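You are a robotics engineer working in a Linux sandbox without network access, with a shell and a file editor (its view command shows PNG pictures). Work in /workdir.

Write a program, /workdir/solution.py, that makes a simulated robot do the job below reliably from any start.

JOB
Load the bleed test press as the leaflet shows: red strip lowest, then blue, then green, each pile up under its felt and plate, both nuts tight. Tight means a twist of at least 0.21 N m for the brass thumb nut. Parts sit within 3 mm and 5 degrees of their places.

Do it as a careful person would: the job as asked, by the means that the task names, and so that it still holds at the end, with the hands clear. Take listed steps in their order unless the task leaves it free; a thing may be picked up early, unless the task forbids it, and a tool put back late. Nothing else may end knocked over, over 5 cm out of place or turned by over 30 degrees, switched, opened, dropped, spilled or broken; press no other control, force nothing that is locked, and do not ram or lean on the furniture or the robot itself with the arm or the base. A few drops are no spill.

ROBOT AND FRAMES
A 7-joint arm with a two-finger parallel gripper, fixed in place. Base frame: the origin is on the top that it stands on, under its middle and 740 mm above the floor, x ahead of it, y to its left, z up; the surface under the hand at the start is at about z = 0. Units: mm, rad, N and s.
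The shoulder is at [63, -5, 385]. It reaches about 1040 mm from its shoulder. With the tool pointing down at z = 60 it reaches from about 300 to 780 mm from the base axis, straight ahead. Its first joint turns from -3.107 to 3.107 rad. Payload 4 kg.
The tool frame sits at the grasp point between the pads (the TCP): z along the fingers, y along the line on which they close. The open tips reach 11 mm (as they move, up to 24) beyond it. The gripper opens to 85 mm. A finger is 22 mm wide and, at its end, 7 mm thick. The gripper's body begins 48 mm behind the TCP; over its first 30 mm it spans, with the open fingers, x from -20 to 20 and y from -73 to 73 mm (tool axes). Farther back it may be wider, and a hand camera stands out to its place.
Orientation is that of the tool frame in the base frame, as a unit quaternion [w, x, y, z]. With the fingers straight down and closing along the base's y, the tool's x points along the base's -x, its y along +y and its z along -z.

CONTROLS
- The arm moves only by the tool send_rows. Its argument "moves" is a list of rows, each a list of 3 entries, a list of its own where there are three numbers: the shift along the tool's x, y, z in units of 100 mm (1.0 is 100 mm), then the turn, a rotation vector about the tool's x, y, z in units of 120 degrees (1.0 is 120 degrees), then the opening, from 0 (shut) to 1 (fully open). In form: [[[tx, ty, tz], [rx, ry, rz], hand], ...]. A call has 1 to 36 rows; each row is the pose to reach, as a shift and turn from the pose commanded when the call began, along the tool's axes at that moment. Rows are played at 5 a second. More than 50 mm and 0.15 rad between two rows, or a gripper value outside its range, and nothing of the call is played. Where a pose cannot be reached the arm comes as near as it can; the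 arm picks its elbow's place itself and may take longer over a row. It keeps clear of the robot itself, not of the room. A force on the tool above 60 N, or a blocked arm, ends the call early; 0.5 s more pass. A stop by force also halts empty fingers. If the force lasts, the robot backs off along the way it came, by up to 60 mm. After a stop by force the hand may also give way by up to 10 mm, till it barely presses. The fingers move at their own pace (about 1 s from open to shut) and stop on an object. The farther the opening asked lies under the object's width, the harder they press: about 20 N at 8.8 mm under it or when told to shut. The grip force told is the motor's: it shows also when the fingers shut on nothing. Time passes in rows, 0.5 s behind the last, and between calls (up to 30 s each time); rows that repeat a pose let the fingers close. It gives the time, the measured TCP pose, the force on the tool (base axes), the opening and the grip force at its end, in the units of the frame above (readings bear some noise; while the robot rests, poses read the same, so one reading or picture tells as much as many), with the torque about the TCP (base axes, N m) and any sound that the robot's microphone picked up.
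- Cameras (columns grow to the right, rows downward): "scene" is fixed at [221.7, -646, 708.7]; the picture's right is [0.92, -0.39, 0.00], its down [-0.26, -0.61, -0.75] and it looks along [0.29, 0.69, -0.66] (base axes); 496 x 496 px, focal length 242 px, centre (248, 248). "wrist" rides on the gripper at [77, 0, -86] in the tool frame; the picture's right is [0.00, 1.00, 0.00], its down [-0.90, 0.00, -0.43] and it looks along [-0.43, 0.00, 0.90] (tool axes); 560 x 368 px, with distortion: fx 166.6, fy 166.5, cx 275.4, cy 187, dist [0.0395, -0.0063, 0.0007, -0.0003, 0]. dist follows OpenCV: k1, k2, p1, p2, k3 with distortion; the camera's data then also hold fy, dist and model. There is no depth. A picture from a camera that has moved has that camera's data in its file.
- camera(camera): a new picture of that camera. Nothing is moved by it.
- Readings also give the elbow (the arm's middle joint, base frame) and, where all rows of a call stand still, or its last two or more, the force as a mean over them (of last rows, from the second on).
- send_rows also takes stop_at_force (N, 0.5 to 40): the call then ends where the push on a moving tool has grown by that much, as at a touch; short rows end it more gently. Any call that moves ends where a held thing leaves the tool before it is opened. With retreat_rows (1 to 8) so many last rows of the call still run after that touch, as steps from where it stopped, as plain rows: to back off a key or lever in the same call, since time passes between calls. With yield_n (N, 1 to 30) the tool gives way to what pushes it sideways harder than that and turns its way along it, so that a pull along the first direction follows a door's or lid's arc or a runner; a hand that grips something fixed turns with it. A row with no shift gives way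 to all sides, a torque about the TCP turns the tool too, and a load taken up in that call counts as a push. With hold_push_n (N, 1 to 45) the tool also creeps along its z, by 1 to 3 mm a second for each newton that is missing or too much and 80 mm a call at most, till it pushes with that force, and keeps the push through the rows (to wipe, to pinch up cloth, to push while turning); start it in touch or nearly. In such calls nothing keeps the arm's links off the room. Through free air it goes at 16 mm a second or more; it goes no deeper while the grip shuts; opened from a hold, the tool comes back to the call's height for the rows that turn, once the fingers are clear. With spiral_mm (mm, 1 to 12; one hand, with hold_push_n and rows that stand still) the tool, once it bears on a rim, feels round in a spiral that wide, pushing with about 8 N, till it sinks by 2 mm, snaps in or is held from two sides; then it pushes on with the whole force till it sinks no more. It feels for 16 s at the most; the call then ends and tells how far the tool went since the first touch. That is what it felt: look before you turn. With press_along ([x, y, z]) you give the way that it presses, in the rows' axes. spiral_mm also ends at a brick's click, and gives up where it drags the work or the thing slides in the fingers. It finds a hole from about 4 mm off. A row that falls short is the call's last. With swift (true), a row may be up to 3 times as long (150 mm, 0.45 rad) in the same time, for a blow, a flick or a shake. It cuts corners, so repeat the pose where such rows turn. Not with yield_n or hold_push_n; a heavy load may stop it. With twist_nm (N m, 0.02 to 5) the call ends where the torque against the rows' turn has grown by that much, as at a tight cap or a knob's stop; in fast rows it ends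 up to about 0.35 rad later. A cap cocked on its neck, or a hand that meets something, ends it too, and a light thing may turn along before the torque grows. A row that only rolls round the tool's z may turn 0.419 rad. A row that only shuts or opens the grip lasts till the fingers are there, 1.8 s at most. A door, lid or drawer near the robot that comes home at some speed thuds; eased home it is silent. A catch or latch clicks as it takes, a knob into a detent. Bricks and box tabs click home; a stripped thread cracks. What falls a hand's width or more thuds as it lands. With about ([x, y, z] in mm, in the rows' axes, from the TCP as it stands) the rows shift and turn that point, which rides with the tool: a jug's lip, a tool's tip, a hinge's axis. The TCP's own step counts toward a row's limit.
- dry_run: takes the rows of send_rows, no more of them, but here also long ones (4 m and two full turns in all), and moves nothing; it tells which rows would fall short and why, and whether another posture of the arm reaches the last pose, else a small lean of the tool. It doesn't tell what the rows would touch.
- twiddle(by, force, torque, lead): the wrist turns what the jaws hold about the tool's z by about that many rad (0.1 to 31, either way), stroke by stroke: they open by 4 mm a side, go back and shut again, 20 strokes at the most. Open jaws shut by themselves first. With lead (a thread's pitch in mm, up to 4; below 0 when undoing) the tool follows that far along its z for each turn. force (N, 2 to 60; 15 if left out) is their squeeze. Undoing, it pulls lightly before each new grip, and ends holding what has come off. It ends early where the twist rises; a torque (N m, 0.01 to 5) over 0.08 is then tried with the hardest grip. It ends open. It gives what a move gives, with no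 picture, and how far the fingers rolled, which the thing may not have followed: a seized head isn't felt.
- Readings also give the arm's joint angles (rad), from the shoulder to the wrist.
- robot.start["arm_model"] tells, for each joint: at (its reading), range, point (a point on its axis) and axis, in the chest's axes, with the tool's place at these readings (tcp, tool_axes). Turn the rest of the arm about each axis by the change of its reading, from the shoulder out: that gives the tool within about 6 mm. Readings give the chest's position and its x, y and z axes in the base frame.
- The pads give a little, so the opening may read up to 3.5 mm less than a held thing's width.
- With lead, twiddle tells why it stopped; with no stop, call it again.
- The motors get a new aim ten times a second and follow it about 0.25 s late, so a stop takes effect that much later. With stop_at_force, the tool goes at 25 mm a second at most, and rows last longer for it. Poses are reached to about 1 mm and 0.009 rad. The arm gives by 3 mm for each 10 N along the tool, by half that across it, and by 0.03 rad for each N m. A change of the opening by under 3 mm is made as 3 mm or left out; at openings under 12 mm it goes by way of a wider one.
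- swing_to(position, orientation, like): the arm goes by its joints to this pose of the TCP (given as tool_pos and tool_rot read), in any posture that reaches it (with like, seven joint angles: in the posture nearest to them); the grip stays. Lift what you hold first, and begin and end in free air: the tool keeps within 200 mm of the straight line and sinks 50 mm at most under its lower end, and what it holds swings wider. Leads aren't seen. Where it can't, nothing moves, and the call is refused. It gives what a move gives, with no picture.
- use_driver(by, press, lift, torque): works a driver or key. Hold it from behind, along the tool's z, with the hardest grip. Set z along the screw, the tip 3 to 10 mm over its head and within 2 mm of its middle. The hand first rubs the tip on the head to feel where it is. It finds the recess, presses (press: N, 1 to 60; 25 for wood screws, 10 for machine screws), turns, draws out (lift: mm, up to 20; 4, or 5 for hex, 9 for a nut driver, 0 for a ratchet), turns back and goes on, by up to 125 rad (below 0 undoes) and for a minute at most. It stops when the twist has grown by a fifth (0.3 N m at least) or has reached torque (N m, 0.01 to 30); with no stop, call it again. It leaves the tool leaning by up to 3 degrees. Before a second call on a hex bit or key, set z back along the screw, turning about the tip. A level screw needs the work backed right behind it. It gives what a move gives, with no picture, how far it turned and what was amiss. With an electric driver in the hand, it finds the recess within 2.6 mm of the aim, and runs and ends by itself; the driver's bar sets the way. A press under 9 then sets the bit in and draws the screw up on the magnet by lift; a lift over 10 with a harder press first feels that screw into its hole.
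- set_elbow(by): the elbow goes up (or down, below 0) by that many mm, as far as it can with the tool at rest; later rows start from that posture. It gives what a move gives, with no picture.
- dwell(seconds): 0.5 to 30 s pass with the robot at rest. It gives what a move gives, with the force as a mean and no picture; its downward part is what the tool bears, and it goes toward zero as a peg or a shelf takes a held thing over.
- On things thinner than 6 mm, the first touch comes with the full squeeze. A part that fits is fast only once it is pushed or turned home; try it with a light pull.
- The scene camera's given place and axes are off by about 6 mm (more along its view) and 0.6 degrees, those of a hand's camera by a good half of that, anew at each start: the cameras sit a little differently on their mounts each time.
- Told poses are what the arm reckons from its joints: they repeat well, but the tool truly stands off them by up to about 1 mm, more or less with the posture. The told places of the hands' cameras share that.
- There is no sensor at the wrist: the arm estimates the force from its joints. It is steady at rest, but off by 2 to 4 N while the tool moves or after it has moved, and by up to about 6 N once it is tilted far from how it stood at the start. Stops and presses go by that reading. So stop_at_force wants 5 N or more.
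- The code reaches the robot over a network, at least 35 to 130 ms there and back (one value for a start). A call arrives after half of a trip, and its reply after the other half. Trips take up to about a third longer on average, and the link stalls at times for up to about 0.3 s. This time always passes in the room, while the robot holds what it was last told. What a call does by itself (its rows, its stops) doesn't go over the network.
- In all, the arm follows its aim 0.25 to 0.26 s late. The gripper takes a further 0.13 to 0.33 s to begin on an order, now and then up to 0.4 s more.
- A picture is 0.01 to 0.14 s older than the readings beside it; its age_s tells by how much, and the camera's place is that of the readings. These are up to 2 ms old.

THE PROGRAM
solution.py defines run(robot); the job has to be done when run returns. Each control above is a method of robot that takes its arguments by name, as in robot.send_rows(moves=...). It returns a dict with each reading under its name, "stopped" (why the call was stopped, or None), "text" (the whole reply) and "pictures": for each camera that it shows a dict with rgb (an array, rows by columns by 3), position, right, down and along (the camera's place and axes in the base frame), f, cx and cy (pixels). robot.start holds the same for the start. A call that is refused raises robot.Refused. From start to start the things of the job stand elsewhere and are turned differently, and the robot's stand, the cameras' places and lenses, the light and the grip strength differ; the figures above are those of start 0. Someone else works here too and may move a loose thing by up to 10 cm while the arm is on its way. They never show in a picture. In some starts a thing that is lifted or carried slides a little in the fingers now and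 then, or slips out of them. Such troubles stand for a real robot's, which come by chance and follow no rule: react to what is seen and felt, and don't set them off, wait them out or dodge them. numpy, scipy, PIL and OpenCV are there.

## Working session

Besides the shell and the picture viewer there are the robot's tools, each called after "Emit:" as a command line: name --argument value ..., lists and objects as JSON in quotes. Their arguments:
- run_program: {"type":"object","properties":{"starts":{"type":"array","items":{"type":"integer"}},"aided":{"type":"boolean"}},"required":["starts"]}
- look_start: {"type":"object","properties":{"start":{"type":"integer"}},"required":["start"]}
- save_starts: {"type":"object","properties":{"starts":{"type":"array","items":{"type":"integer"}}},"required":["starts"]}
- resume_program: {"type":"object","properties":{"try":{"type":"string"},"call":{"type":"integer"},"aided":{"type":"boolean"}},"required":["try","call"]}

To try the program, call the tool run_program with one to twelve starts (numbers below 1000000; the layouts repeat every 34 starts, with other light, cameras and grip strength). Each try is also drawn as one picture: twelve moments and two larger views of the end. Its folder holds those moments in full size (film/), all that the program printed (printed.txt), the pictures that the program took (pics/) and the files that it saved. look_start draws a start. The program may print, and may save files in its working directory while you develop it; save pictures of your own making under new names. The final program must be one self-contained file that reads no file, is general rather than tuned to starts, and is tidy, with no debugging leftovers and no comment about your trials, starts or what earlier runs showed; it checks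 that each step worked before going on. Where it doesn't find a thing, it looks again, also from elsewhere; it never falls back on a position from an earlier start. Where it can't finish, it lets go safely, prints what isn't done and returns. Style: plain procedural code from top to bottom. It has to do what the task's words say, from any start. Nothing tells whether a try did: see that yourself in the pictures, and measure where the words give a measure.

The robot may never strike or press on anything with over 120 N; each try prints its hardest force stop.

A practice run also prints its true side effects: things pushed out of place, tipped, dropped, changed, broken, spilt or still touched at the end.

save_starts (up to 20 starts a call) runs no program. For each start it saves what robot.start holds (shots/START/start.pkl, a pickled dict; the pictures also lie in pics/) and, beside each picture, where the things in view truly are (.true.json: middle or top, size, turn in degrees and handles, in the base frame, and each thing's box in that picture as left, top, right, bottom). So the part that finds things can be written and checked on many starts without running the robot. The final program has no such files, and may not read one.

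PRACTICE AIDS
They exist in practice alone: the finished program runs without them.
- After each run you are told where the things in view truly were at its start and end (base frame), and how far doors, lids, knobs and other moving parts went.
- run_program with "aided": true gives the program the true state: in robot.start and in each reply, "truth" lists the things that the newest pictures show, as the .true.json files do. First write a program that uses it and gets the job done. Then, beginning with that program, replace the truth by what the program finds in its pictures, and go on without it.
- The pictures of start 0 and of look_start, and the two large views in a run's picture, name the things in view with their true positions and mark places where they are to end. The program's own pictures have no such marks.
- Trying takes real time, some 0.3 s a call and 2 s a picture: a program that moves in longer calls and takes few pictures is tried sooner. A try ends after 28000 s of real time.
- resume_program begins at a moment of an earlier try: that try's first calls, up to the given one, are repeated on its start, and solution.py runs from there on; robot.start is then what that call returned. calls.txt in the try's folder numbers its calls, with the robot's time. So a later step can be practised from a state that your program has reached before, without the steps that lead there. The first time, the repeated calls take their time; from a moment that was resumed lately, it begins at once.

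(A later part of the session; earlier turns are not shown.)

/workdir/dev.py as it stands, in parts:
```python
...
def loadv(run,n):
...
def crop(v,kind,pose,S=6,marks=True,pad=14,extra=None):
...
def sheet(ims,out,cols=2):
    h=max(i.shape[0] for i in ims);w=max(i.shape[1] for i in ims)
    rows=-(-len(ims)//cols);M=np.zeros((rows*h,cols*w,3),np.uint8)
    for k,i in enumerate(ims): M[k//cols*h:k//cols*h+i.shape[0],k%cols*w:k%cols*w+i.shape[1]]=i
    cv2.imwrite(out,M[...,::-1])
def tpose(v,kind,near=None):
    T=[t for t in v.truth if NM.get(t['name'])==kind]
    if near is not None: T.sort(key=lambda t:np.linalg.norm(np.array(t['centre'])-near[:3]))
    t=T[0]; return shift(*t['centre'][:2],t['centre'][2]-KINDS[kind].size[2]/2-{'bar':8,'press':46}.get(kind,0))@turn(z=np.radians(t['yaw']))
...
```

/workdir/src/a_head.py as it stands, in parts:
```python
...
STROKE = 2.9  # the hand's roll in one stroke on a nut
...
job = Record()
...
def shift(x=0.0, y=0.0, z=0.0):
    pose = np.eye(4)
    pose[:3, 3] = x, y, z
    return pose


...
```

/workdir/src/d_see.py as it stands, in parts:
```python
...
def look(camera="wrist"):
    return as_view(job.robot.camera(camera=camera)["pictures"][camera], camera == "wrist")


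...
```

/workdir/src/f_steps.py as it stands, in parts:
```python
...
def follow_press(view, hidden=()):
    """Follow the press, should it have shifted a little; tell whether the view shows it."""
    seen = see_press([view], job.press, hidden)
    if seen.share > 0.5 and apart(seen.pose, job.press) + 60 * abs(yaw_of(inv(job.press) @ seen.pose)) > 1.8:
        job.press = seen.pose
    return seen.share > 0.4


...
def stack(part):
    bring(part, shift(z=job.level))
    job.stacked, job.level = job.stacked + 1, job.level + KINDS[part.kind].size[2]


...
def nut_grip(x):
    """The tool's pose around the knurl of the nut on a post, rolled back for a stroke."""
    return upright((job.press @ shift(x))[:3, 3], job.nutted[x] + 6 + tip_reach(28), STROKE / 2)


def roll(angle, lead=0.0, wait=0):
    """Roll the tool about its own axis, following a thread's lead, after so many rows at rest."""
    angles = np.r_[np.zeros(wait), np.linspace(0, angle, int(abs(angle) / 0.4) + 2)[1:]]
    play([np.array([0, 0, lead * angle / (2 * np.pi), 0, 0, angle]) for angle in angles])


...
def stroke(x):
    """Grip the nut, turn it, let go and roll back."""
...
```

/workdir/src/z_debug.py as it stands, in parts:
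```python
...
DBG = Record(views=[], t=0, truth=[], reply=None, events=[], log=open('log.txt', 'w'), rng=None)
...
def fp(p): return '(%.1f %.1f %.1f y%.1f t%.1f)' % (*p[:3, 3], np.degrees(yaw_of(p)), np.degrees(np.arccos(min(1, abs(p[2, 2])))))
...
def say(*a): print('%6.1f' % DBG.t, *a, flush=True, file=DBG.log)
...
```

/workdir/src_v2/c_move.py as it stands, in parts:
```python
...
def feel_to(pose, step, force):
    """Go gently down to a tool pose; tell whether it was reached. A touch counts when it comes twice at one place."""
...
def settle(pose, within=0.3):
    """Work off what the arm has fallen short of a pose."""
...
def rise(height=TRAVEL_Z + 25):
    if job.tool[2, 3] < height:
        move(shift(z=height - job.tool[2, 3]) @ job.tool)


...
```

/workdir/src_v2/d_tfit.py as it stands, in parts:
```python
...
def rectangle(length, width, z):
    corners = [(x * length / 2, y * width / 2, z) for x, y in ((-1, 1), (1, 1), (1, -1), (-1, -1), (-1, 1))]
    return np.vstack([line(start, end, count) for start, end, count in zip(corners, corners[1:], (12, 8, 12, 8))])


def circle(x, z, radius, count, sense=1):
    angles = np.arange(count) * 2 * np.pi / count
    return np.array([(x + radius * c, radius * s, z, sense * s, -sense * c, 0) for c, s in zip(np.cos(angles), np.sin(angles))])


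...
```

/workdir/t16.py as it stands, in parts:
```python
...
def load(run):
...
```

View /workdir/runs/021_start11/film.png

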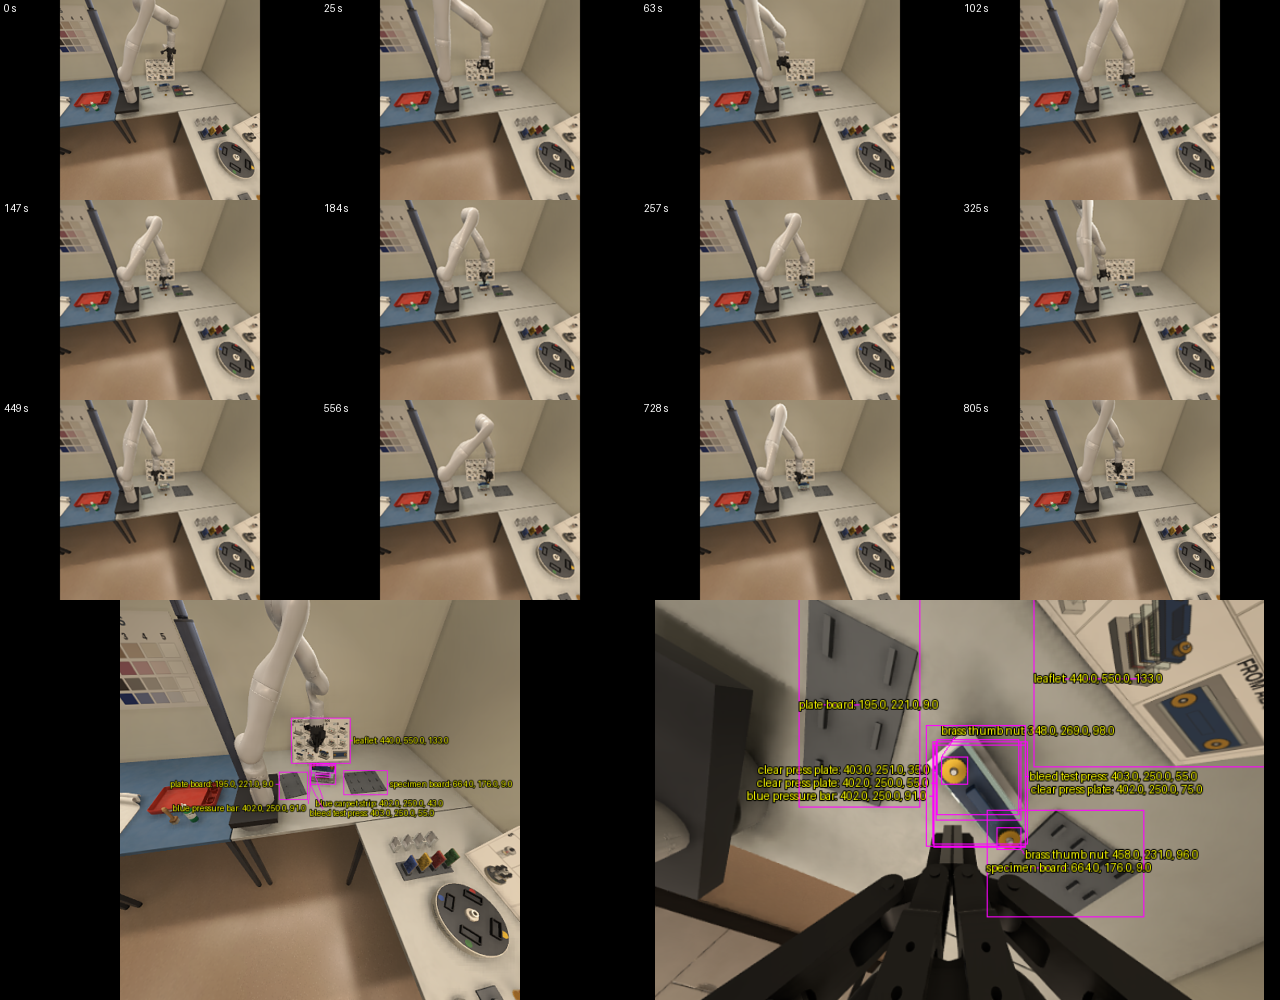

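```bash
cd /workdir; cat runs/021_start11/printed.txt; cat mkres.py; python3 - <<'E'
import pickle
r=pickle.load(open('runs/021_start11/v066.pkl','rb'))
for t in r['truth']: print(t)
E
```

```text
Not done: tightening the nuts. Reason: a nut is not on its post.
t=805 plate@335
# mkres.py RUN START VIEW codefile : builds solution.py that resumes with the job state of that view; prints the call number
import sys,pickle,base64,glob,zlib
run,start,n=map(int,sys.argv[1:4]); d=f'/workdir/runs/{run:03d}_start{start}'
r=pickle.load(open(d+f'/v{n:03d}.pkl','rb'))
calls=[l.split() for l in open(d+'/calls.txt')]
cams=[int(c[0]) for c in calls if c[3]=='camera']
k=cams[n]-1
while calls[k-1][3]=='camera': k-=1
src=''.join(open(f).read() for f in sorted(glob.glob('/workdir/src/[a-z]_*.py')))
src+='\nimport base64\nSTATE=pickle.loads(base64.b64decode(%r))\n'%base64.b64encode(pickle.dumps(r['job'])).decode()
src+='''
def run(robot):
    vars(job).update(STATE); job.robot = robot; note(robot.start); DBG.rng = np.random.default_rng(0)
    try: experiment()
    except Exception: print(traceback.format_exc()[-900:])
    print('t=%d' % DBG.t, *DBG.events)
'''+open(sys.argv[4]).read()
open('/workdir/solution.py','w').write(src)
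print('try',f'{run:03d}_start{start}','call',k,r['by'],r['t'])
{'name': 'red carpet strip', 'centre': [431.0, 250.0, 24.0], 'size': [90.0, 40.0, 11.0], 'yaw': 0.0, 'tilt': 0, 'foot_top_z': [18.0, 29.0]}
{'name': 'white felt pad', 'centre': [430.0, 249.0, 31.0], 'size': [90.0, 40.0, 4.0], 'yaw': 0.0, 'tilt': 0, 'foot_top_z': [29.0, 33.0]}
{'name': 'clear press plate', 'centre': [430.0, 250.0, 75.0], 'size': [140.0, 56.0, 5.0], 'yaw': 0.0, 'tilt': 0, 'foot_top_z': [73.0, 78.0]}
{'name': 'blue carpet strip', 'centre': [429.0, 250.0, 43.0], 'size': [90.0, 40.0, 11.0], 'yaw': 0.0, 'tilt': 0, 'foot_top_z': [38.0, 49.0]}
{'name': 'white felt pad', 'centre': [429.0, 250.0, 51.0], 'size': [90.0, 40.0, 4.0], 'yaw': 0.0, 'tilt': 0, 'foot_top_z': [49.0, 53.0]}
{'name': 'clear press plate', 'centre': [429.0, 249.0, 55.0], 'size': [140.0, 56.0, 5.0], 'yaw': 0.0, 'tilt': 0, 'foot_top_z': [53.0, 58.0]}
{'name': 'green carpet strip', 'centre': [430.0, 250.0, 63.0], 'size': [90.0, 40.0, 11.0], 'yaw': 0.0, 'tilt': 0, 'foot_top_z': [58.0, 69.0]}
{'name': 'white felt pad', 'centre': [430.0, 250.0, 71.0], 'size': [90.0, 40.0, 4.0], 'yaw': -1.0, 'tilt': 0, 'foot_top_z': [69.0, 73.0]}
{'name': 'clear press plate', 'centre': [430.0, 250.0, 35.0], 'size': [140.0, 56.0, 5.0], 'yaw': 0.0, 'tilt': 0, 'foot_top_z': [33.0, 38.0]}
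{'name': 'blue pressure bar', 'centre': [429.0, 250.0, 91.0], 'size': [144.0, 44.0, 26.0], 'yaw': -1.0, 'tilt': 0, 'foot_top_z': [78.0, 104.0]}
{'name': 'brass thumb nut', 'centre': [372.0, 250.0, 103.0], 'size': [28.0, 28.0, 16.0], 'yaw': 148.0, 'tilt': 0, 'foot_top_z': [95.0, 111.0]}
{'name': 'brass thumb nut', 'centre': [488.0, 250.0, 96.0], 'size': [28.0, 28.0, 16.0], 'yaw': -39.0, 'tilt': 0, 'foot_top_z': [88.0, 104.0]}
{'name': 'bleed test press', 'centre': [430.0, 250.0, 55.0], 'size': [160.0, 85.0, 110.0], 'yaw': 0.0, 'tilt': 0, 'foot_top_z': [0.0, 110.0]}
{'name': 'plate board', 'centre': [195.0, 221.0, 9.0], 'size': [130.0, 240.0, 17.0], 'yaw': 10.0, 'tilt': 0, 'foot_top_z': [0.0, 17.0]}
{'name': 'leaflet', 'centre': [440.0, 550.0, 133.0], 'size': [420.0, 193.0, 265.0], 'yaw': -5.0, 'tilt': 0, 'foot_top_z': [0.0, 265.0]}
{'name': 'specimen board', 'centre': [664.0, 176.0, 9.0], 'size': [230.0, 210.0, 17.0], 'yaw': -2.0, 'tilt': 0, 'foot_top_z': [0.0, 17.0]}
```

```bash
cd /workdir; ls runs | tr '\n' ' '; echo; for d in runs/021_start*; do echo $d; grep -h "NUT" $d/log.txt | cut -c1-200; done
```

```text
002_start1 004_start0 005_start0 006_start0 007_start0 008_start0 009_start0 010_start0 011_start0 012_start0 013_start0 014_start0 015_start0 016_start1 016_start2 016_start3 016_start4 017_start1 017_start10 017_start12 017_start18 017_start2 017_start3 017_start4 017_start5 017_start6 017_start7 017_start8 017_start9 018_start1 018_start3 018_start4 018_start9 019_start1 019_start3 019_start4 019_start9 020_start9 021_start10 021_start11 021_start12 021_start13 021_start14 021_start18 021_start2 021_start4 021_start5 021_start6 021_start7 021_start8 
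runs/021_start10
 875.2 NUT 58.0 0.32 True q [ 0.3  0.7 -0.3  1.9  0.4  0.6  0.9] : 0.471 strokes: 2 stopp ([(95.0, 39.0)], [0.0])
 996.7 NUT -58.0 0.32 True q [ 0.5  0.6 -0.2  2.2  0.4  0.3  0.7] : 0.209 strokes: 2 stopp ([(96.0, -61.0)], [1.0])
1022.9 NUT 58.0 0.28 True q [ 0.2  0.7 -0.4  1.9  0.5  0.6  1. ] : 0.035 strokes: 2 stopp ([(95.0, 52.0)], [1.0])
1047.6 NUT -58.0 0.28 True q [ 0.5  0.6 -0.2  2.2  0.4  0.3  0.7] : 0.157 strokes: 2 stopp ([(96.0, -64.0)], [1.0])
runs/021_start11
runs/021_start12
runs/021_start13
1154.9 NUT 58.0 0.32 True q [ 0.1  1.  -0.5  1.3  0.5  0.9  0.2] : 0.681 strokes: 2 stopp ([(95.0, 165.0)], [-135.0])
1343.9 NUT -58.0 0.32 True q [ 0.1  0.8 -0.3  1.8  0.4  0.6  0.6] : 0.367 strokes: 2 stopp ([(96.0, 117.0)], [-135.0])
1369.0 NUT 58.0 0.28 True q [ 0.1  1.  -0.6  1.3  0.6  1.   0.7] : 0.297 strokes: 2 stopp ([(95.0, 165.0)], [-135.0])
1432.4 NUT -58.0 0.28 True q [ 0.1  0.8 -0.4  1.8  0.5  0.7  0.9] : 0.017 strokes: 2 stopp ([(96.0, 111.0)], [-135.0])
runs/021_start14
 804.0 NUT 58.0 0.32 True q [ 0.1  0.8 -0.5  1.7  0.5  0.7  0.8] : 0.471 strokes: 2 stopp ([(95.0, -64.0)], [0.0])
 836.4 NUT -58.0 0.32 True q [ 0.4  0.7 -0.2  2.1  0.3  0.4  0.5] : 1.082 strokes: 2 stopp ([(95.0, -83.0)], [0.0])
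 861.7 NUT 58.0 0.28 True q [ 0.1  0.8 -0.5  1.7  0.6  0.7  0.9] : 0.035 strokes: 2 stopp ([(95.0, -59.0)], [0.0])
 887.2 NUT -58.0 0.28 True q [ 0.3  0.7 -0.3  2.1  0.5  0.4  0.9] : 0.017 strokes: 2 stopp ([(95.0, -83.0)], [0.0])
runs/021_start18
 965.4 NUT 58.0 0.32 True q [ 0.3  0.8 -0.2  1.8  0.2  0.6  0.3] : 0.855 strokes: 2 stopp ([(95.0, -138.0)], [45.0])
1025.3 NUT -58.0 0.32 True q [ 0.2  0.7 -0.2  2.1  0.4  0.4  0.7] : 0.367 strokes: 2 stopp ([(96.0, 96.0)], [45.0])
1051.5 NUT 58.0 0.28 True q [ 0.2  0.8 -0.3  1.7  0.4  0.6  0.7] : 0.384 strokes: 2 stopp ([(95.0, -136.0)], [45.0])
1102.5 NUT -58.0 0.28 True q [ 0.2  0.7 -0.2  2.1  0.3  0.4  0.7] : 0.384 strokes: 2 stopp ([(96.0, 93.0)], [45.0])
runs/021_start2
 871.1 NUT 58.0 0.32 True q [ 0.2  0.9 -0.5  1.7  0.5  0.7  0.9] : 0.663 strokes: 2 stopp ([(95.0, 30.0)], [0.0])
 928.4 NUT -58.0 0.32 True q [ 0.8  0.7  0.2  2.  -0.3  0.5 -0.6] : 3.002 strokes: 3 stopp ([(96.0, 62.0)], [0.0])
 953.8 NUT 58.0 0.28 True q [ 0.2  0.9 -0.5  1.7  0.5  0.7  0.9] : 0.017 strokes: 2 stopp ([(95.0, 31.0)], [0.0])
 977.9 NUT -58.0 0.28 True q [ 0.5  0.7 -0.3  2.   0.4  0.5  0.8] : 0.035 strokes: 2 stopp ([(95.0, 62.0)], [0.0])
runs/021_start4
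 926.5 NUT 58.0 0.32 True q [ 0.9  0.9 -0.6  1.6  0.7  0.8  0.7] : 0.925 strokes: 2 stopp ([(95.0, -172.0)], [90.0])
1040.6 NUT -58.0 0.32 True q [ 1.1  0.7 -0.1  2.   0.1  0.4  0.3] : 0.89 strokes: 2 stoppe ([(95.0, 52.0)], [89.0])
1066.6 NUT 58.0 0.28 True q [ 1.   0.9 -0.5  1.6  0.6  0.8  0.9] : 0.035 strokes: 2 stopp ([(95.0, -165.0)], [89.0])
1092.0 NUT -58.0 0.28 True q [ 1.   0.7 -0.3  2.   0.5  0.5  0.9] : 0.017 strokes: 2 stopp ([(95.0, 43.0)], [89.0])
runs/021_start5
 972.7 NUT 58.0 0.32 True q [ 0.3  0.8 -0.3  1.8  0.3  0.6  0.6] : 1.065 strokes: 2 stopp ([(95.0, -57.0)], [45.0])
1032.2 NUT -58.0 0.32 True q [ 0.5  0.6  0.2  2.1 -0.4  0.4 -0.5] : 2.862 strokes: 3 stopp ([(95.0, 139.0)], [45.0])
1056.8 NUT 58.0 0.28 True q [ 0.2  0.8 -0.4  1.8  0.5  0.7  1. ] : 0.017 strokes: 2 stopp ([(95.0, -58.0)], [45.0])
1084.6 NUT -58.0 0.28 True q [ 0.1  0.7 -0.3  2.1  0.5  0.4  0.8] : 0.035 strokes: 2 stopp ([(96.0, 137.0)], [45.0])
runs/021_start6
1101.7 NUT 58.0 0.32 True q [-0.4  0.8 -0.3  1.9  0.3  0.6  0.8] : 0.384 strokes: 2 stopp ([(95.0, -176.0)], [-1.0])
1128.3 NUT -58.0 0.32 True q [-0.5  0.6 -0.2  2.3  0.4  0.3  0.7] : 0.297 strokes: 2 stopp ([(96.0, -26.0)], [-1.0])
1152.1 NUT 58.0 0.28 True q [-0.4  0.7 -0.3  1.9  0.4  0.6  0.8] : 0.279 strokes: 2 stopp ([(95.0, -174.0)], [-1.0])
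1179.1 NUT -58.0 0.28 True q [-0.5  0.6 -0.2  2.2  0.4  0.3  0.8] : 0.035 strokes: 2 stopp ([(96.0, -24.0)], [-1.0])
runs/021_start7
 911.8 NUT 58.0 0.32 True q [ 0.1  0.8 -0.4  1.8  0.5  0.7  0.8] : 0.017 strokes: 2 stopp ([(95.0, 54.0)], [0.0])
 971.7 NUT -58.0 0.32 True q [ 0.9  0.7  0.4  2.1 -0.6  0.4 -1. ] : 2.793 strokes: 3 stopp ([(95.0, -72.0)], [0.0])
1000.4 NUT 58.0 0.28 True q [ 0.1  0.8 -0.5  1.7  0.5  0.7  0.9] : 0.035 strokes: 2 stopp ([(95.0, 55.0)], [0.0])
1028.0 NUT -58.0 0.28 True q [ 0.4  0.7 -0.3  2.1  0.4  0.4  0.8] : 0.017 strokes: 2 stopp ([(95.0, -88.0)], [0.0])
runs/021_start8
 989.3 NUT 58.0 0.32 True q [ 0.3  1.  -0.4  1.3  0.4  0.9  0. ] : 2.618 strokes: 5 stopp ([(95.0, 3.0)], [-180.0])
1048.7 NUT -58.0 0.32 True q [ 0.7  0.8  0.2  1.8 -0.2  0.6 -0.7] : 3.019 strokes: 3 stopp ([(96.0, -124.0)], [-180.0])
1073.6 NUT 58.0 0.28 True q [ 0.1  1.1 -0.7  1.3  0.7  1.   1. ] : 0.017 strokes: 2 stopp ([(95.0, 4.0)], [-180.0])
1100.4 NUT -58.0 0.28 True q [ 0.3  0.8 -0.4  1.7  0.5  0.7  0.9] : 0.035 strokes: 2 stopp ([(96.0, -120.0)], [-180.0])
```

```bash
cd /workdir; sed -n '/the nuts/,/the job/p' src_v1/f_steps.py | head -120; ls runs/020*; cat runs/020*/log.txt | cut -c1-220 | head -80
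```

```text
# ---------------------------------------------------------------- the nuts

def nut_grip(x, swivel=STROKE / 2):
    """The tool's pose around the nut on a post."""
    return upright((job.press @ shift(x))[:3, 3], job.nutted[x] + KINDS["nut"].tip + tip_reach(28), swivel)


def roll(angle, pace=0.4, lead=0.0, wait=0, **options):
    angles = np.r_[np.zeros(wait), np.linspace(0, angle, int(abs(angle) / pace + 0.99) + 1)[1:]]
    return play([np.array([0, 0, lead * angle / (2 * np.pi), 0, 0, angle]) for angle in angles], **options)


def reach_nut(x):
    """Set the open fingers around the nut on a post, rolled back for a stroke."""
    rise()
    set_jaws(40)
    travel(upright((job.press @ shift(x))[:3, 3], 155))
    check_press(look())
    roll(-STROKE / 2)
    move(nut_grip(x), step=4, stop_at_force=8)
    settle(nut_grip(x))


def stroke(x, angle, pace, **options):
    """Grip the nut, turn it, let go and roll back. Give how far the hand turned and whether the nut resisted."""
    set_jaws(0)
    if not holding("nut"):
        raise RuntimeError("a nut is not on its post")
    before = job.tool
    resisted = not roll(angle, pace, PITCH, **options)
    angle = six_of(inv(before) @ job.tool)[5]
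    job.nutted[x] = max(job.nutted[x] - angle * PITCH / (2 * np.pi), job.level)
    job.jaws = 35
    roll(-angle, wait=2)
    settle(nut_grip(x), 0.9)
    return angle, resisted


def tighten(x):
    """Turn a nut slowly till it stands the twist twice running; tell whether it does."""
    held = 0
    for _ in range(8):
        angle, resisted = stroke(x, 1.2, 0.04, twist_nm=TIGHT)
        held = held + 1 if resisted else 0
        if held == 2:
            return True
    return False


def fasten_nuts():
    """Run both nuts down to the bar before either is tightened, so that the bar stays level."""
    for x in (POST_X, -POST_X):
        bring("nut", shift(x, 0, job.level + THREAD))
        job.nutted[x] = job.level + THREAD
        reach_nut(x)
        while job.nutted[x] > job.level + 1:
            stroke(x, STROKE, 0.4)
    for x in (-POST_X, POST_X):
        reach_nut(x)
        for _ in range(10):
            if stroke(x, STROKE, 0.15, twist_nm=SNUG)[1]:
                break
    tight = {}
    for x in (POST_X, -POST_X, POST_X):
        reach_nut(x)
        tight[x] = tighten(x)
    rise()
    if not all(tight.values()):
        raise RuntimeError("the nuts did not come tight")


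# ---------------------------------------------------------------- the job
        print(f"Not done: {', '.join(STACK[job.stacked:] + ['tightening the nuts'])}. Reason: {trouble}.")
    rise(220)
calls.txt
film
film.png
log.txt
pics
printed.txt
solution.py
v000.pkl
v001.pkl
v002.pkl
v003.pkl
v004.pkl
v005.pkl
v006.pkl
v007.pkl
v008.pkl
v009.pkl
v010.pkl
v011.pkl
v012.pkl
v013.pkl
v014.pkl
v015.pkl
v016.pkl
v017.pkl
v018.pkl
 901.8   fit follow_press press v 0 (430.4 150.1 0.0 y0.2 t0.0) s1.00 m1.00 err[0.4 0.1 z0.0 y0.2] tilt 0
 901.8   fit look_at_nut nut v 0 (488.1 150.5 89.8 y0.1 t0.0) s0.56 m0.56 err[0.1 0.5 z0.8 y0.0] tilt 0
 910.3 start ([(97.0, -143.0)], [0.0])
 949.2   STOP the twist at the wrist rose to the torque asked for (487.7 150.0 122.3 y-23.7 t0.8) F [0.3, -1.8, 1.5] T -0.02 op 62.7  ['<module>', '_run_code']
 949.2 TW 12 20 0.1 (487.7 150.0 122.3 y-23.7 t0.8) op 62.7 q [ 0.4  0.7  0.2  1.8 -0.2  0.6 -0.5] ([(96.0, -151.0)], [0.0]) fingers rolled: 6.336 | strokes: 4 | stopped: the twist at the wrist rose to the torque asked f
 961.5   STOP the twist at the wrist rose to the torque asked for (487.6 150.0 122.4 y-27.7 t0.6) F [0.1, 1.1, 1.1] T 0.17 op 41.7  ['<module>', '_run_code']
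 961.5 TW 12 20 0.1 (487.6 150.0 122.4 y-27.7 t0.6) op 41.7 q [ 0.5  0.7  0.2  1.8 -0.2  0.6 -0.6] ([(96.0, -159.0)], [0.0]) fingers rolled: 0.035 | strokes: 2 | stopped: the twist at the wrist rose to the torque asked f
 974.2   STOP the twist at the wrist rose to the torque asked for (487.4 150.2 122.3 y-32.5 t0.5) F [0.3, -2.1, 0.7] T 0.1 op 41.1  ['<module>', '_run_code']
 974.2 TW 3 20 0.15 (487.4 150.2 122.3 y-32.5 t0.5) op 41.1 q [ 0.5  0.7  0.2  1.8 -0.3  0.6 -0.7] ([(95.0, -167.0)], [0.0]) fingers rolled: 0.035 | strokes: 2 | stopped: the twist at the wrist rose to the torque asked f
 986.6   STOP the twist at the wrist rose to the torque asked for (487.5 150.2 122.3 y-35.7 t0.5) F [1.0, -1.3, 0.8] T 0.26 op 41.1  ['<module>', '_run_code']
 986.6 TW 3 20 0.2 (487.5 150.2 122.3 y-35.7 t0.5) op 41.1 q [ 0.5  0.7  0.2  1.8 -0.3  0.6 -0.7] ([(95.0, -171.0)], [0.0]) fingers rolled: 0.035 | strokes: 2 | stopped: the twist at the wrist rose to the torque asked fo
 999.5   STOP the twist at the wrist rose to the torque asked for (488.0 149.8 122.3 y-44.6 t0.5) F [0.0, -1.3, 1.9] T 0.14 op 41.1  ['<module>', '_run_code']
 999.5 TW 3 20 0.25 (488.0 149.8 122.3 y-44.6 t0.5) op 41.1 q [ 0.5  0.7  0.3  1.8 -0.3  0.6 -0.8] ([(95.0, -180.0)], [0.0]) fingers rolled: 0.035 | strokes: 2 | stopped: the twist at the wrist rose to the torque asked f
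1011.8   STOP the twist at the wrist rose to the torque asked for (488.1 149.6 122.3 y-55.2 t0.4) F [-0.2, -1.4, 0.9] T 0.14 op 41.7  ['<module>', '_run_code']
1011.8 TW 3 20 0.3 (488.1 149.6 122.3 y-55.2 t0.4) op 41.7 q [ 0.6  0.7  0.3  1.9 -0.4  0.6 -0.9] ([(95.0, 171.0)], [0.0]) fingers rolled: 0.035 | strokes: 2 | stopped: the twist at the wrist rose to the torque asked for
1024.0   STOP the twist at the wrist rose to the torque asked for (487.9 149.9 122.2 y-62.2 t0.4) F [-1.1, -0.2, 0.0] T 0.09 op 41.7  ['<module>', '_run_code']
1024.0 TW 3 20 0.35 (487.9 149.9 122.2 y-62.2 t0.4) op 41.7 q [ 0.6  0.8  0.4  1.9 -0.4  0.6 -1. ] ([(95.0, 166.0)], [0.0]) fingers rolled: 0.035 | strokes: 2 | stopped: the twist at the wrist rose to the torque asked fo
1045.8 TW 3 20 0.4 (487.6 149.5 122.6 y-113.6 t0.4) op 41.7 q [ 0.7  0.8  0.6  1.9 -0.7  0.7 -1.7] ([(95.0, 162.0)], [0.0]) fingers rolled: 3.002 | strokes: 3
1065.7 TW 3 20 0.5 (487.1 150.1 123.3 y-165.5 t0.5) op 42.0 q [ 0.8  0.9  0.8  1.9 -0.8  0.8 -2.5] ([(95.0, 160.0)], [0.0]) fingers rolled: 3.002 | strokes: 2
1077.5   fit follow_press press v 11 (429.6 150.5 0.0 y0.1 t0.0) s0.50 m0.50 err[-0.4 0.5 z0.0 y0.1] tilt 0
1077.5   fit look_at_nut nut v 11 (371.8 150.4 88.5 y0.1 t0.0) s0.62 m0.62 err[-0.2 0.4 z0.5 y0.0] tilt 0
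1083.1 start ([(96.0, 103.0)], [0.0])
1108.1   STOP the twist at the wrist rose to the torque asked for (368.5 147.7 119.2 y-142.2 t0.3) F [0.9, -1.7, 0.8] T 0.11 op 42.3  ['<module>', '_run_code']
1108.1 TW 12 40 0.35 (368.5 147.7 119.2 y-142.2 t0.3) op 42.3 q [ 1.   0.7  0.7  2.2 -1.   0.6 -1.9] ([(95.0, -95.0)], [0.0]) fingers rolled: 4.276 | strokes: 3 | stopped: the twist at the wrist rose to the torque asked 
1168.8 TW 12 40 0.35 (371.8 150.8 120.8 y129.6 t0.3) op 41.7 q [ 1.3  1.7  1.9  2.2 -1.5  1.9 -3.1] ([(95.0, -101.0)], [0.0]) fingers rolled: 5.236 | strokes: 8
1221.5 TW 3 40 0.35 (371.4 151.4 121.5 y-116.1 t0.6) op 41.1 q [ 1.2  0.9  1.1  2.2 -1.2  0.8 -1.3] ([(95.0, -103.0)], [0.0]) fingers rolled: 3.002 | strokes: 6
1244.9 TW 3 60 0.45 (371.9 151.1 122.0 y-168.3 t0.6) op 40.8 q [ 1.1  0.8  1.   2.2 -1.1  0.7 -2.3] ([(95.0, -104.0)], [-1.0]) fingers rolled: 3.002 | strokes: 3
1273.0 TW 3 60 0.6 (372.0 151.4 123.2 y-159.4 t0.6) op 42.0 q [ 1.   0.8  0.9  2.2 -1.1  0.6 -2.2] ([(95.0, -105.0)], [-1.0]) fingers rolled: 3.002 | strokes: 3
1301.0 TW 3 60 0.8 (371.2 151.1 124.3 y-151.2 t0.7) op 41.7 q [ 1.   0.7  0.8  2.2 -1.   0.6 -2.1] ([(95.0, -105.0)], [-1.0]) fingers rolled: 3.002 | strokes: 3
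```

```bash
cd /workdir; cat > e1.py <<'E'
_n2 = note
def note(reply):
    r = _n2(reply)
    say('    r', fp(job.tool), 'F', reply['ft_force'], 'T', reply['ft_torque'], 'op', reply['opening'], 'q', np.round(job.joints, 2).tolist(), [f.function for f in inspect.stack()[2:5]], reply['text'][:0])
    if len(reply['text'].split('\n')[0]) > 0: DBG.log.write('        ' + reply['text'][:260].replace('\n', ' | ') + '\n')
    return r
def experiment():
    x = -58.0
    view = look(); follow_press(view)
    job.nutted[x] = 95.0
    roll(-STROKE / 2)
    feel_to(nut_grip(x), 4, 8)
    settle(nut_grip(x))
    while job.nutted[x] > job.level + 1.2:
        stroke(x)
    rise(); look()
E
python3 mkres.py 21 11 66 e1.py
```

```text
try 021_start11 call 415 ['look_at_nut', 'reach_nut', 'run_down', 'fasten_nuts', 'run', 'run'] 717.0
```

Emit:
resume_program --try "021_start11" --call 415 --aided true

```text
start 11: the program ran to its end; ended at 808 s after 50 calls; force stops 0; side effects: press nut0 is still touched; picture: runs/022_start11/film.png
truly, at the start (base frame, mm): red carpet strip middle [602.0, 177.0, 23.0], turned -2.0 degrees; white felt pad middle [724.0, 96.0, 19.0], turned -2.0 degrees; clear press plate middle [212.0, 133.0, 20.0], turned 10.0 degrees; blue carpet strip middle [605.0, 255.0, 23.0], turned -2.0 degrees; white felt pad middle [726.0, 174.0, 19.0], turned -2.0 degrees; clear press plate middle [195.0, 221.0, 20.0], turned 10.0 degrees; green carpet strip middle [600.0, 99.0, 23.0], turned -2.0 degrees; white felt pad middle [728.0, 252.0, 19.0], turned -2.0 degrees; clear press plate middle [179.0, 310.0, 20.0], turned 10.0 degrees; blue pressure bar middle [460.0, 338.0, 13.0], turned 4.0 degrees; brass thumb nut middle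 [435.0, 121.0, 8.0], turned 178.0 degrees; brass thumb nut middle [342.0, 360.0, 8.0], turned -155.0 degrees; bleed test press middle [430.0, 250.0, 55.0], turned 0.0 degrees; specimen board middle [664.0, 176.0, 9.0], turned -2.0 degrees; leaflet middle [440.0, 550.0, 133.0], turned -5.0 degrees
truly, at the end (base frame, mm): red carpet strip middle [416.0, 270.0, 25.0], turned 2.0 degrees; clear press plate middle [415.0, 271.0, 76.0], turned 2.0 degrees; blue carpet strip middle [415.0, 270.0, 44.0], turned 2.0 degrees; white felt pad middle [415.0, 271.0, 52.0], turned 2.0 degrees; clear press plate middle [415.0, 270.0, 56.0], turned 2.0 degrees; green carpet strip middle [415.0, 271.0, 64.0], turned 2.0 degrees; clear press plate middle [415.0, 271.0, 36.0], turned 2.0 degrees; blue pressure bar middle [416.0, 271.0, 92.0], turned 2.0 degrees; brass thumb nut middle [357.0, 270.0, 100.0], turned -37.0 degrees; brass thumb nut middle [473.0, 274.0, 97.0], turned -37.0 degrees; bleed test press middle [415.0, 270.0, 56.0], turned 2.0 degrees; plate board middle [195.0, 221.0, 9.0], turned 10.0 degrees; leaflet middle [440.0, 550.0, 133.0], turned -5.0 degrees; specimen board middle [664.0, 176.0, 9.0], turned -2.0 degrees
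Traceback (most recent call last):
  File "solution.py", line 1290, in run
    try: experiment()
         ~~~~~~~~~~^^
  File "solution.py", line 1307, in experiment
    stroke(x)
    ~~~~~~^^^
  File "solution.py", line 1155, in stroke
    raise RuntimeError("a nut is not on its post")
RuntimeError: a nut is not on its post

t=808
```

```bash
cd /workdir; grep -v '^        ' runs/022_start11/log.txt | cut -c1-230; grep '^        ' runs/022_start11/log.txt | cut -c1-260 | tail -12
```

```text
 717.0     r (372.5 249.6 159.5 y38.5 t0.1) F [0.2, -1.6, -0.8] T [0.11, 0.07, -0.2] op 34.8 q [0.66, 0.58, -0.01, 2.0, 0.02, 0.56, -0.01] ['<module>', '_run_code', '_run_module_as_main'] 
 717.0   fit follow_press press v 0 (429.7 250.5 0.0 y-0.1 t0.0) s0.50 m0.50 err[-0.3 0.5 z0.0 y-0.1] tilt 0
 718.9     r (371.4 249.4 159.9 y122.0 t0.2) F [0.2, -1.4, -0.5] T [0.21, 0.09, -0.14] op 34.8 q [0.38, 0.63, -0.42, 1.99, 0.44, 0.61, 1.04] ['roll', 'experiment', 'run'] 
 721.3     r (372.7 250.2 125.0 y121.7 t0.1) F [0.1, -1.5, -0.3] T [0.26, -0.04, -0.1] op 34.8 q [0.42, 0.71, -0.36, 2.0, 0.49, 0.52, 0.99] ['move', 'feel_to', 'experiment'] 
 722.0     r (372.4 249.2 124.7 y121.6 t0.1) F [0.2, -1.1, -0.8] T [0.08, 0.01, -0.06] op 34.8 q [0.42, 0.7, -0.36, 2.0, 0.49, 0.52, 0.99] ['move', 'settle', 'experiment'] 
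 722.8     r (372.9 250.1 125.0 y121.6 t0.4) F [0.6, -1.2, -1.0] T [0.11, 0.09, -0.08] op 34.8 q [0.41, 0.71, -0.37, 2.0, 0.48, 0.52, 1.0] ['move', 'settle', 'experiment'] 
 723.6     r (371.5 249.0 124.7 y121.6 t0.2) F [0.9, -1.0, -1.4] T [0.08, 0.09, -0.15] op 34.8 q [0.42, 0.7, -0.36, 2.01, 0.49, 0.51, 0.99] ['move', 'settle', 'experiment'] 
 724.4     r (372.5 250.3 124.9 y121.6 t0.5) F [0.9, -1.5, -0.6] T [0.2, 0.09, -0.03] op 34.8 q [0.41, 0.7, -0.36, 2.01, 0.49, 0.5, 0.99] ['move', 'settle', 'experiment'] 
 726.1     r (371.8 249.6 124.9 y121.7 t0.4) F [-1.6, -2.6, 0.3] T [0.19, 0.19, -0.11] op 27.9 q [0.41, 0.7, -0.37, 2.01, 0.49, 0.51, 1.0] ['set_jaws', 'stroke', 'experiment'] 
 728.8     r (371.7 249.7 124.2 y-44.2 t0.3) F [0.4, -1.0, -0.7] T [0.14, 0.05, -0.13] op 27.9 q [0.94, 0.69, 0.39, 2.03, -0.52, 0.52, -0.95] ['roll', 'stroke', 'experiment'] 
 732.1     r (372.2 250.6 124.5 y122.3 t0.4) F [1.1, -2.5, -1.2] T [0.27, 0.15, -0.12] op 34.8 q [0.42, 0.7, -0.37, 2.01, 0.5, 0.5, 0.99] ['roll', 'stroke', 'experiment'] 
 732.9     r (372.1 249.2 123.3 y121.4 t0.5) F [1.0, -2.3, 0.0] T [0.32, 0.1, -0.2] op 34.8 q [0.4, 0.71, -0.37, 2.01, 0.49, 0.51, 0.99] ['move', 'settle', 'stroke'] 
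 733.7     r (372.0 249.4 124.2 y121.4 t0.3) F [0.2, -2.0, -1.1] T [0.28, 0.06, -0.04] op 34.8 q [0.42, 0.71, -0.36, 2.0, 0.49, 0.52, 0.98] ['move', 'settle', 'stroke'] 
 735.5     r (372.1 249.5 124.4 y121.4 t0.2) F [0.7, -1.9, -0.5] T [0.28, 0.11, -0.06] op 27.5 q [0.42, 0.71, -0.36, 2.0, 0.49, 0.52, 0.98] ['set_jaws', 'stroke', 'experiment'] 
 738.1     r (371.7 250.4 123.6 y-44.8 t0.1) F [-2.7, -1.6, -0.7] T [0.23, 0.1, -0.02] op 27.3 q [0.95, 0.69, 0.39, 2.02, -0.51, 0.52, -0.97] ['roll', 'stroke', 'experiment'] 
 741.5     r (372.3 249.5 124.6 y122.1 t0.4) F [-0.1, -2.0, -1.7] T [0.26, 0.0, -0.09] op 35.6 q [0.43, 0.7, -0.35, 2.0, 0.48, 0.52, 1.01] ['roll', 'stroke', 'experiment'] 
 742.3     r (372.5 250.0 122.9 y121.3 t0.2) F [0.0, -1.8, -1.2] T [0.18, 0.08, -0.01] op 35.6 q [0.43, 0.71, -0.35, 2.01, 0.47, 0.5, 1.0] ['move', 'settle', 'stroke'] 
 743.0     r (372.3 249.8 124.1 y121.3 t0.2) F [0.1, -2.5, -1.6] T [0.33, 0.0, -0.03] op 35.6 q [0.43, 0.7, -0.35, 2.01, 0.47, 0.5, 1.0] ['move', 'settle', 'stroke'] 
 744.8     r (372.2 249.4 124.0 y121.6 t0.3) F [0.6, -2.1, -0.5] T [0.3, 0.06, -0.03] op 27.9 q [0.43, 0.7, -0.35, 2.0, 0.47, 0.51, 1.0] ['set_jaws', 'stroke', 'experiment'] 
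 747.4     r (371.6 250.3 123.3 y-44.9 t0.5) F [-2.9, 0.2, -0.6] T [0.46, -0.05, -0.08] op 27.9 q [0.94, 0.69, 0.38, 2.02, -0.51, 0.52, -0.97] ['roll', 'stroke', 'experiment'] 
 751.1     r (372.2 249.3 123.7 y121.8 t0.3) F [0.2, -1.9, -0.8] T [0.24, 0.07, -0.07] op 35.2 q [0.42, 0.7, -0.35, 2.01, 0.49, 0.51, 1.0] ['roll', 'stroke', 'experiment'] 
 752.9     r (372.1 249.2 123.6 y121.7 t0.3) F [-0.2, -2.3, -1.1] T [0.26, 0.0, -0.14] op 27.5 q [0.42, 0.7, -0.35, 2.01, 0.48, 0.51, 1.0] ['set_jaws', 'stroke', 'experiment'] 
 755.5     r (371.6 250.2 122.9 y-44.8 t0.3) F [-2.1, 0.1, -1.7] T [0.36, 0.14, -0.1] op 27.3 q [0.95, 0.7, 0.4, 2.02, -0.52, 0.52, -0.96] ['roll', 'stroke', 'experiment'] 
 758.9     r (372.0 249.3 123.1 y121.8 t0.3) F [0.3, -1.3, -1.4] T [0.21, 0.05, -0.13] op 35.6 q [0.42, 0.71, -0.36, 2.0, 0.5, 0.52, 0.98] ['roll', 'stroke', 'experiment'] 
 760.6     r (372.1 249.4 123.0 y121.6 t0.3) F [0.8, -1.1, -1.4] T [0.24, 0.0, -0.11] op 27.9 q [0.42, 0.71, -0.36, 2.0, 0.49, 0.52, 0.98] ['set_jaws', 'stroke', 'experiment'] 
 763.2     r (371.5 250.2 122.4 y-44.8 t0.2) F [-1.8, -0.9, -1.0] T [0.54, 0.0, 0.01] op 27.9 q [0.95, 0.7, 0.39, 2.03, -0.52, 0.52, -0.96] ['roll', 'stroke', 'experiment'] 
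 766.6     r (372.4 249.3 121.4 y121.7 t0.3) F [-0.6, -1.9, -0.4] T [0.31, -0.18, -0.08] op 35.2 q [0.42, 0.71, -0.36, 2.0, 0.5, 0.51, 0.98] ['roll', 'stroke', 'experiment'] 
 768.2     r (372.2 249.5 122.5 y121.6 t0.3) F [-1.4, -2.4, -0.5] T [0.28, -0.13, -0.06] op 27.5 q [0.42, 0.71, -0.36, 2.0, 0.5, 0.52, 0.98] ['set_jaws', 'stroke', 'experiment'] 
 770.8     r (371.5 250.2 121.9 y-44.7 t0.5) F [-1.4, 0.8, -0.9] T [0.25, 0.22, 0.0] op 27.3 q [0.94, 0.7, 0.38, 2.02, -0.52, 0.52, -0.96] ['roll', 'stroke', 'experiment'] 
 774.2     r (372.5 249.6 121.2 y121.8 t0.2) F [1.2, -1.9, -0.4] T [0.26, 0.19, -0.1] op 35.6 q [0.43, 0.71, -0.34, 2.01, 0.48, 0.5, 1.0] ['roll', 'stroke', 'experiment'] 
 775.8     r (372.4 249.4 120.9 y121.8 t0.3) F [0.7, -1.6, -0.8] T [0.26, 0.06, -0.01] op 27.9 q [0.42, 0.72, -0.35, 2.0, 0.48, 0.51, 1.01] ['set_jaws', 'stroke', 'experiment'] 
 778.4     r (371.6 250.5 120.7 y-44.8 t0.3) F [-1.9, 0.3, -0.3] T [0.46, -0.03, -0.13] op 27.9 q [0.94, 0.7, 0.38, 2.03, -0.51, 0.51, -0.97] ['roll', 'stroke', 'experiment'] 
 781.6     r (374.7 244.4 122.1 y120.0 t0.9) F [0.9, -9.7, 1.4] T [0.26, -0.46, -1.12] op 34.3 q [0.44, 0.7, -0.33, 2.02, 0.49, 0.5, 0.96] ['roll', 'stroke', 'experiment'] 
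 782.4     r (375.1 247.1 123.0 y120.9 t1.2) F [4.9, -14.1, 3.3] T [-0.18, -0.98, -1.35] op 34.8 q [0.44, 0.7, -0.33, 2.01, 0.5, 0.51, 0.97] ['move', 'settle', 'stroke'] 
 783.1     r (374.6 248.6 123.3 y121.3 t0.9) F [7.5, -15.9, 6.8] T [-0.35, -1.25, -1.48] op 35.2 q [0.44, 0.7, -0.34, 2.01, 0.49, 0.5, 0.98] ['move', 'settle', 'stroke'] 
 783.9     r (374.7 250.6 123.5 y121.8 t0.6) F [10.7, -16.6, 13.0] T [-0.32, -1.36, -1.38] op 36.1 q [0.43, 0.71, -0.35, 2.01, 0.49, 0.5, 0.99] ['move', 'settle', 'stroke'] 
 784.7     r (374.6 251.2 123.8 y121.8 t0.6) F [13.2, -16.8, 18.3] T [0.0, -1.3, -1.36] op 36.3 q [0.42, 0.71, -0.36, 2.01, 0.49, 0.5, 1.0] ['move', 'settle', 'stroke'] 
 786.5     r (372.6 253.3 120.7 y123.3 t1.5) F [13.9, -10.3, 14.4] T [0.14, -0.55, -0.42] op 27.3 q [0.39, 0.73, -0.39, 2.0, 0.48, 0.51, 1.04] ['set_jaws', 'stroke', 'experiment'] 
 789.1     r (357.1 261.0 112.3 y-40.7 t3.7) F [-6.3, 4.6, -0.4] T [0.38, -0.03, -0.02] op 26.4 q [0.9, 0.72, 0.32, 2.01, -0.54, 0.54, -0.88] ['roll', 'stroke', 'experiment'] 
 792.7     r (361.6 257.0 112.1 y124.6 t3.4) F [0.5, -0.1, -0.4] T [0.02, 0.04, -0.17] op 34.8 q [0.38, 0.76, -0.42, 1.98, 0.48, 0.53, 1.06] ['roll', 'stroke', 'experiment'] 
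 793.5     r (369.7 250.4 119.5 y121.4 t0.3) F [-2.7, -0.7, -0.9] T [0.1, -0.14, 0.01] op 34.8 q [0.42, 0.72, -0.36, 2.01, 0.5, 0.49, 0.98] ['move', 'settle', 'stroke'] 
 794.3     r (372.8 248.6 121.1 y121.8 t0.4) F [-1.8, -1.8, 0.3] T [0.17, 0.1, 0.0] op 34.8 q [0.42, 0.72, -0.36, 2.0, 0.5, 0.51, 0.99] ['move', 'settle', 'stroke'] 
 795.0     r (372.9 248.7 120.8 y121.7 t0.0) F [-2.3, -4.2, 2.4] T [0.16, 0.1, -0.07] op 35.2 q [0.42, 0.72, -0.36, 2.0, 0.5, 0.51, 0.99] ['move', 'settle', 'stroke'] 
 795.8     r (372.7 249.0 120.7 y121.6 t0.1) F [-1.5, -4.1, 2.6] T [0.19, 0.08, -0.1] op 35.2 q [0.42, 0.72, -0.36, 2.01, 0.5, 0.5, 0.98] ['move', 'settle', 'stroke'] 
 797.4     r (369.9 247.7 121.0 y121.7 t0.6) F [-6.3, -7.1, 5.7] T [0.32, 0.15, -0.03] op 27.9 q [0.42, 0.71, -0.36, 2.01, 0.5, 0.52, 0.98] ['set_jaws', 'stroke', 'experiment'] 
 800.1     r (367.6 250.7 119.1 y-44.3 t0.6) F [-8.8, -1.7, 1.0] T [0.26, 0.07, -0.11] op 27.3 q [0.94, 0.7, 0.38, 2.03, -0.53, 0.52, -0.94] ['roll', 'stroke', 'experiment'] 
 803.9     r (376.7 246.8 121.2 y121.6 t0.7) F [2.5, -10.6, 5.8] T [0.32, -0.19, -0.33] op 35.2 q [0.42, 0.71, -0.35, 2.01, 0.51, 0.5, 0.98] ['roll', 'stroke', 'experiment'] 
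 804.6     r (373.5 249.4 120.3 y121.6 t0.5) F [5.6, -9.5, 4.2] T [0.19, -0.15, -0.28] op 35.6 q [0.43, 0.72, -0.35, 2.01, 0.51, 0.5, 0.97] ['move', 'settle', 'stroke'] 
 805.4     r (373.0 249.9 120.5 y121.7 t0.3) F [7.0, -10.3, 6.2] T [0.1, -0.28, -0.33] op 36.1 q [0.41, 0.72, -0.36, 2.0, 0.5, 0.5, 0.98] ['move', 'settle', 'stroke'] 
 806.2     r (372.8 249.6 120.3 y121.7 t0.3) F [7.0, -10.4, 7.3] T [0.11, -0.34, -0.35] op 36.1 q [0.41, 0.72, -0.36, 2.01, 0.5, 0.5, 0.98] ['move', 'settle', 'stroke'] 
 808.0     r (369.5 247.8 116.3 y122.4 t1.0) F [3.7, -10.0, 0.2] T [0.09, 0.05, -0.09] op 0.0 q [0.42, 0.73, -0.37, 2.0, 0.5, 0.52, 0.99] ['set_jaws', 'stroke', 'experiment'] 
        t: 792.7 | tool_pos: [361.6, 257.0, 112.1] | tool_rot: [-0.029, 0.464, 0.885, -0.006] | ft_force: [0.5, -0.1, -0.4] | ft_torque: [0.02, 0.04, -0.17] | opening: 34.8 | grip_force: 0.1 | joint angles: [0.375, 0.759, -0.419, 1.984, 0.48, 0.529, 1.056] | e
        t: 793.5 | tool_pos: [369.7, 250.4, 119.5] | tool_rot: [-0.002, 0.489, 0.872, 0.002] | ft_force: [-2.7, -0.7, -0.9] | ft_torque: [0.1, -0.14, 0.01] | opening: 34.8 | grip_force: 0.1 | joint angles: [0.421, 0.716, -0.36, 2.014, 0.496, 0.494, 0.981] | el
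        t: 794.3 | tool_pos: [372.8, 248.6, 121.1] | tool_rot: [0.001, 0.486, 0.874, -0.003] | ft_force: [-1.8, -1.8, 0.3] | ft_torque: [0.17, 0.1, 0.0] | opening: 34.8 | grip_force: 0.0 | joint angles: [0.421, 0.716, -0.358, 2.002, 0.497, 0.513, 0.986] | elbo
        t: 795.0 | tool_pos: [372.9, 248.7, 120.8] | tool_rot: [0.0, 0.487, 0.873, 0.0] | ft_force: [-2.3, -4.2, 2.4] | ft_torque: [0.16, 0.1, -0.07] | opening: 35.2 | grip_force: 0.8 | joint angles: [0.417, 0.716, -0.36, 2.005, 0.497, 0.506, 0.986] | elbow: [
        t: 795.8 | tool_pos: [372.7, 249.0, 120.7] | tool_rot: [0.001, 0.488, 0.873, 0.0] | ft_force: [-1.5, -4.1, 2.6] | ft_torque: [0.19, 0.08, -0.1] | opening: 35.2 | grip_force: 0.3 | joint angles: [0.421, 0.716, -0.358, 2.007, 0.499, 0.503, 0.983] | elbow
        t: 797.4 | tool_pos: [369.9, 247.7, 121.0] | tool_rot: [0.0, 0.487, 0.873, -0.005] | ft_force: [-6.3, -7.1, 5.7] | mean force: [-4.83, -6.28, 4.75] | ft_torque: [0.32, 0.15, -0.03] | opening: 27.9 | grip_force: 25.5 | joint angles: [0.422, 0.714, -0.36
        t: 800.1 | tool_pos: [367.6, 250.7, 119.1] | tool_rot: [0.0, 0.926, -0.377, -0.005] | ft_force: [-8.8, -1.7, 1.0] | ft_torque: [0.26, 0.07, -0.11] | opening: 27.3 | grip_force: 26.0 | joint angles: [0.944, 0.7, 0.384, 2.032, -0.532, 0.515, -0.942] | el
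        t: 803.9 | tool_pos: [376.7, 246.8, 121.2] | tool_rot: [0.006, 0.488, 0.873, 0.002] | ft_force: [2.5, -10.6, 5.8] | ft_torque: [0.32, -0.19, -0.33] | opening: 35.2 | grip_force: 0.1 | joint angles: [0.421, 0.712, -0.351, 2.009, 0.511, 0.499, 0.976] | e
        t: 804.6 | tool_pos: [373.5, 249.4, 120.3] | tool_rot: [0.004, 0.488, 0.873, 0.0] | ft_force: [5.6, -9.5, 4.2] | ft_torque: [0.19, -0.15, -0.28] | opening: 35.6 | grip_force: 1.4 | joint angles: [0.428, 0.716, -0.353, 2.009, 0.51, 0.499, 0.97] | elbow:
        t: 805.4 | tool_pos: [373.0, 249.9, 120.5] | tool_rot: [-0.001, 0.487, 0.873, 0.002] | ft_force: [7.0, -10.3, 6.2] | ft_torque: [0.1, -0.28, -0.33] | opening: 36.1 | grip_force: 1.2 | joint angles: [0.412, 0.717, -0.365, 2.005, 0.503, 0.503, 0.983] | e
        t: 806.2 | tool_pos: [372.8, 249.6, 120.3] | tool_rot: [0.0, 0.487, 0.873, 0.003] | ft_force: [7.0, -10.4, 7.3] | ft_torque: [0.11, -0.34, -0.35] | opening: 36.1 | grip_force: 2.2 | joint angles: [0.414, 0.717, -0.363, 2.009, 0.504, 0.497, 0.981] | elb
        t: 808.0 | tool_pos: [369.5, 247.8, 116.3] | tool_rot: [-0.004, 0.482, 0.876, -0.008] | ft_force: [3.7, -10.0, 0.2] | mean force: [5.34, -9.55, 2.13] | ft_torque: [0.09, 0.05, -0.09] | opening: 0.0 | grip_force: 16.1 | joint angles: [0.415, 0.731, -0.3
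```

```bash
cd /workdir; cat > t19.py <<'E'
from dev import *
ims=[]
for run,n in (((21,11),62),((21,11),66),((21,12),66),((21,6),78)):
    v=loadv(run,n); P=tpose(v,'bar')
    P=job.press@shift(z=78)
    pts=np.vstack([rectangle(58,14,26)[:,:3],circle(58,26,14,24)[:,:3],circle(-58,26,14,24)[:,:3]])
    ims.append(crop(v,'bar',P,4,True,24,pts))
sheet(ims,'pics/a.png',2)
E
python3 t19.py
```

```text
(no output)
```

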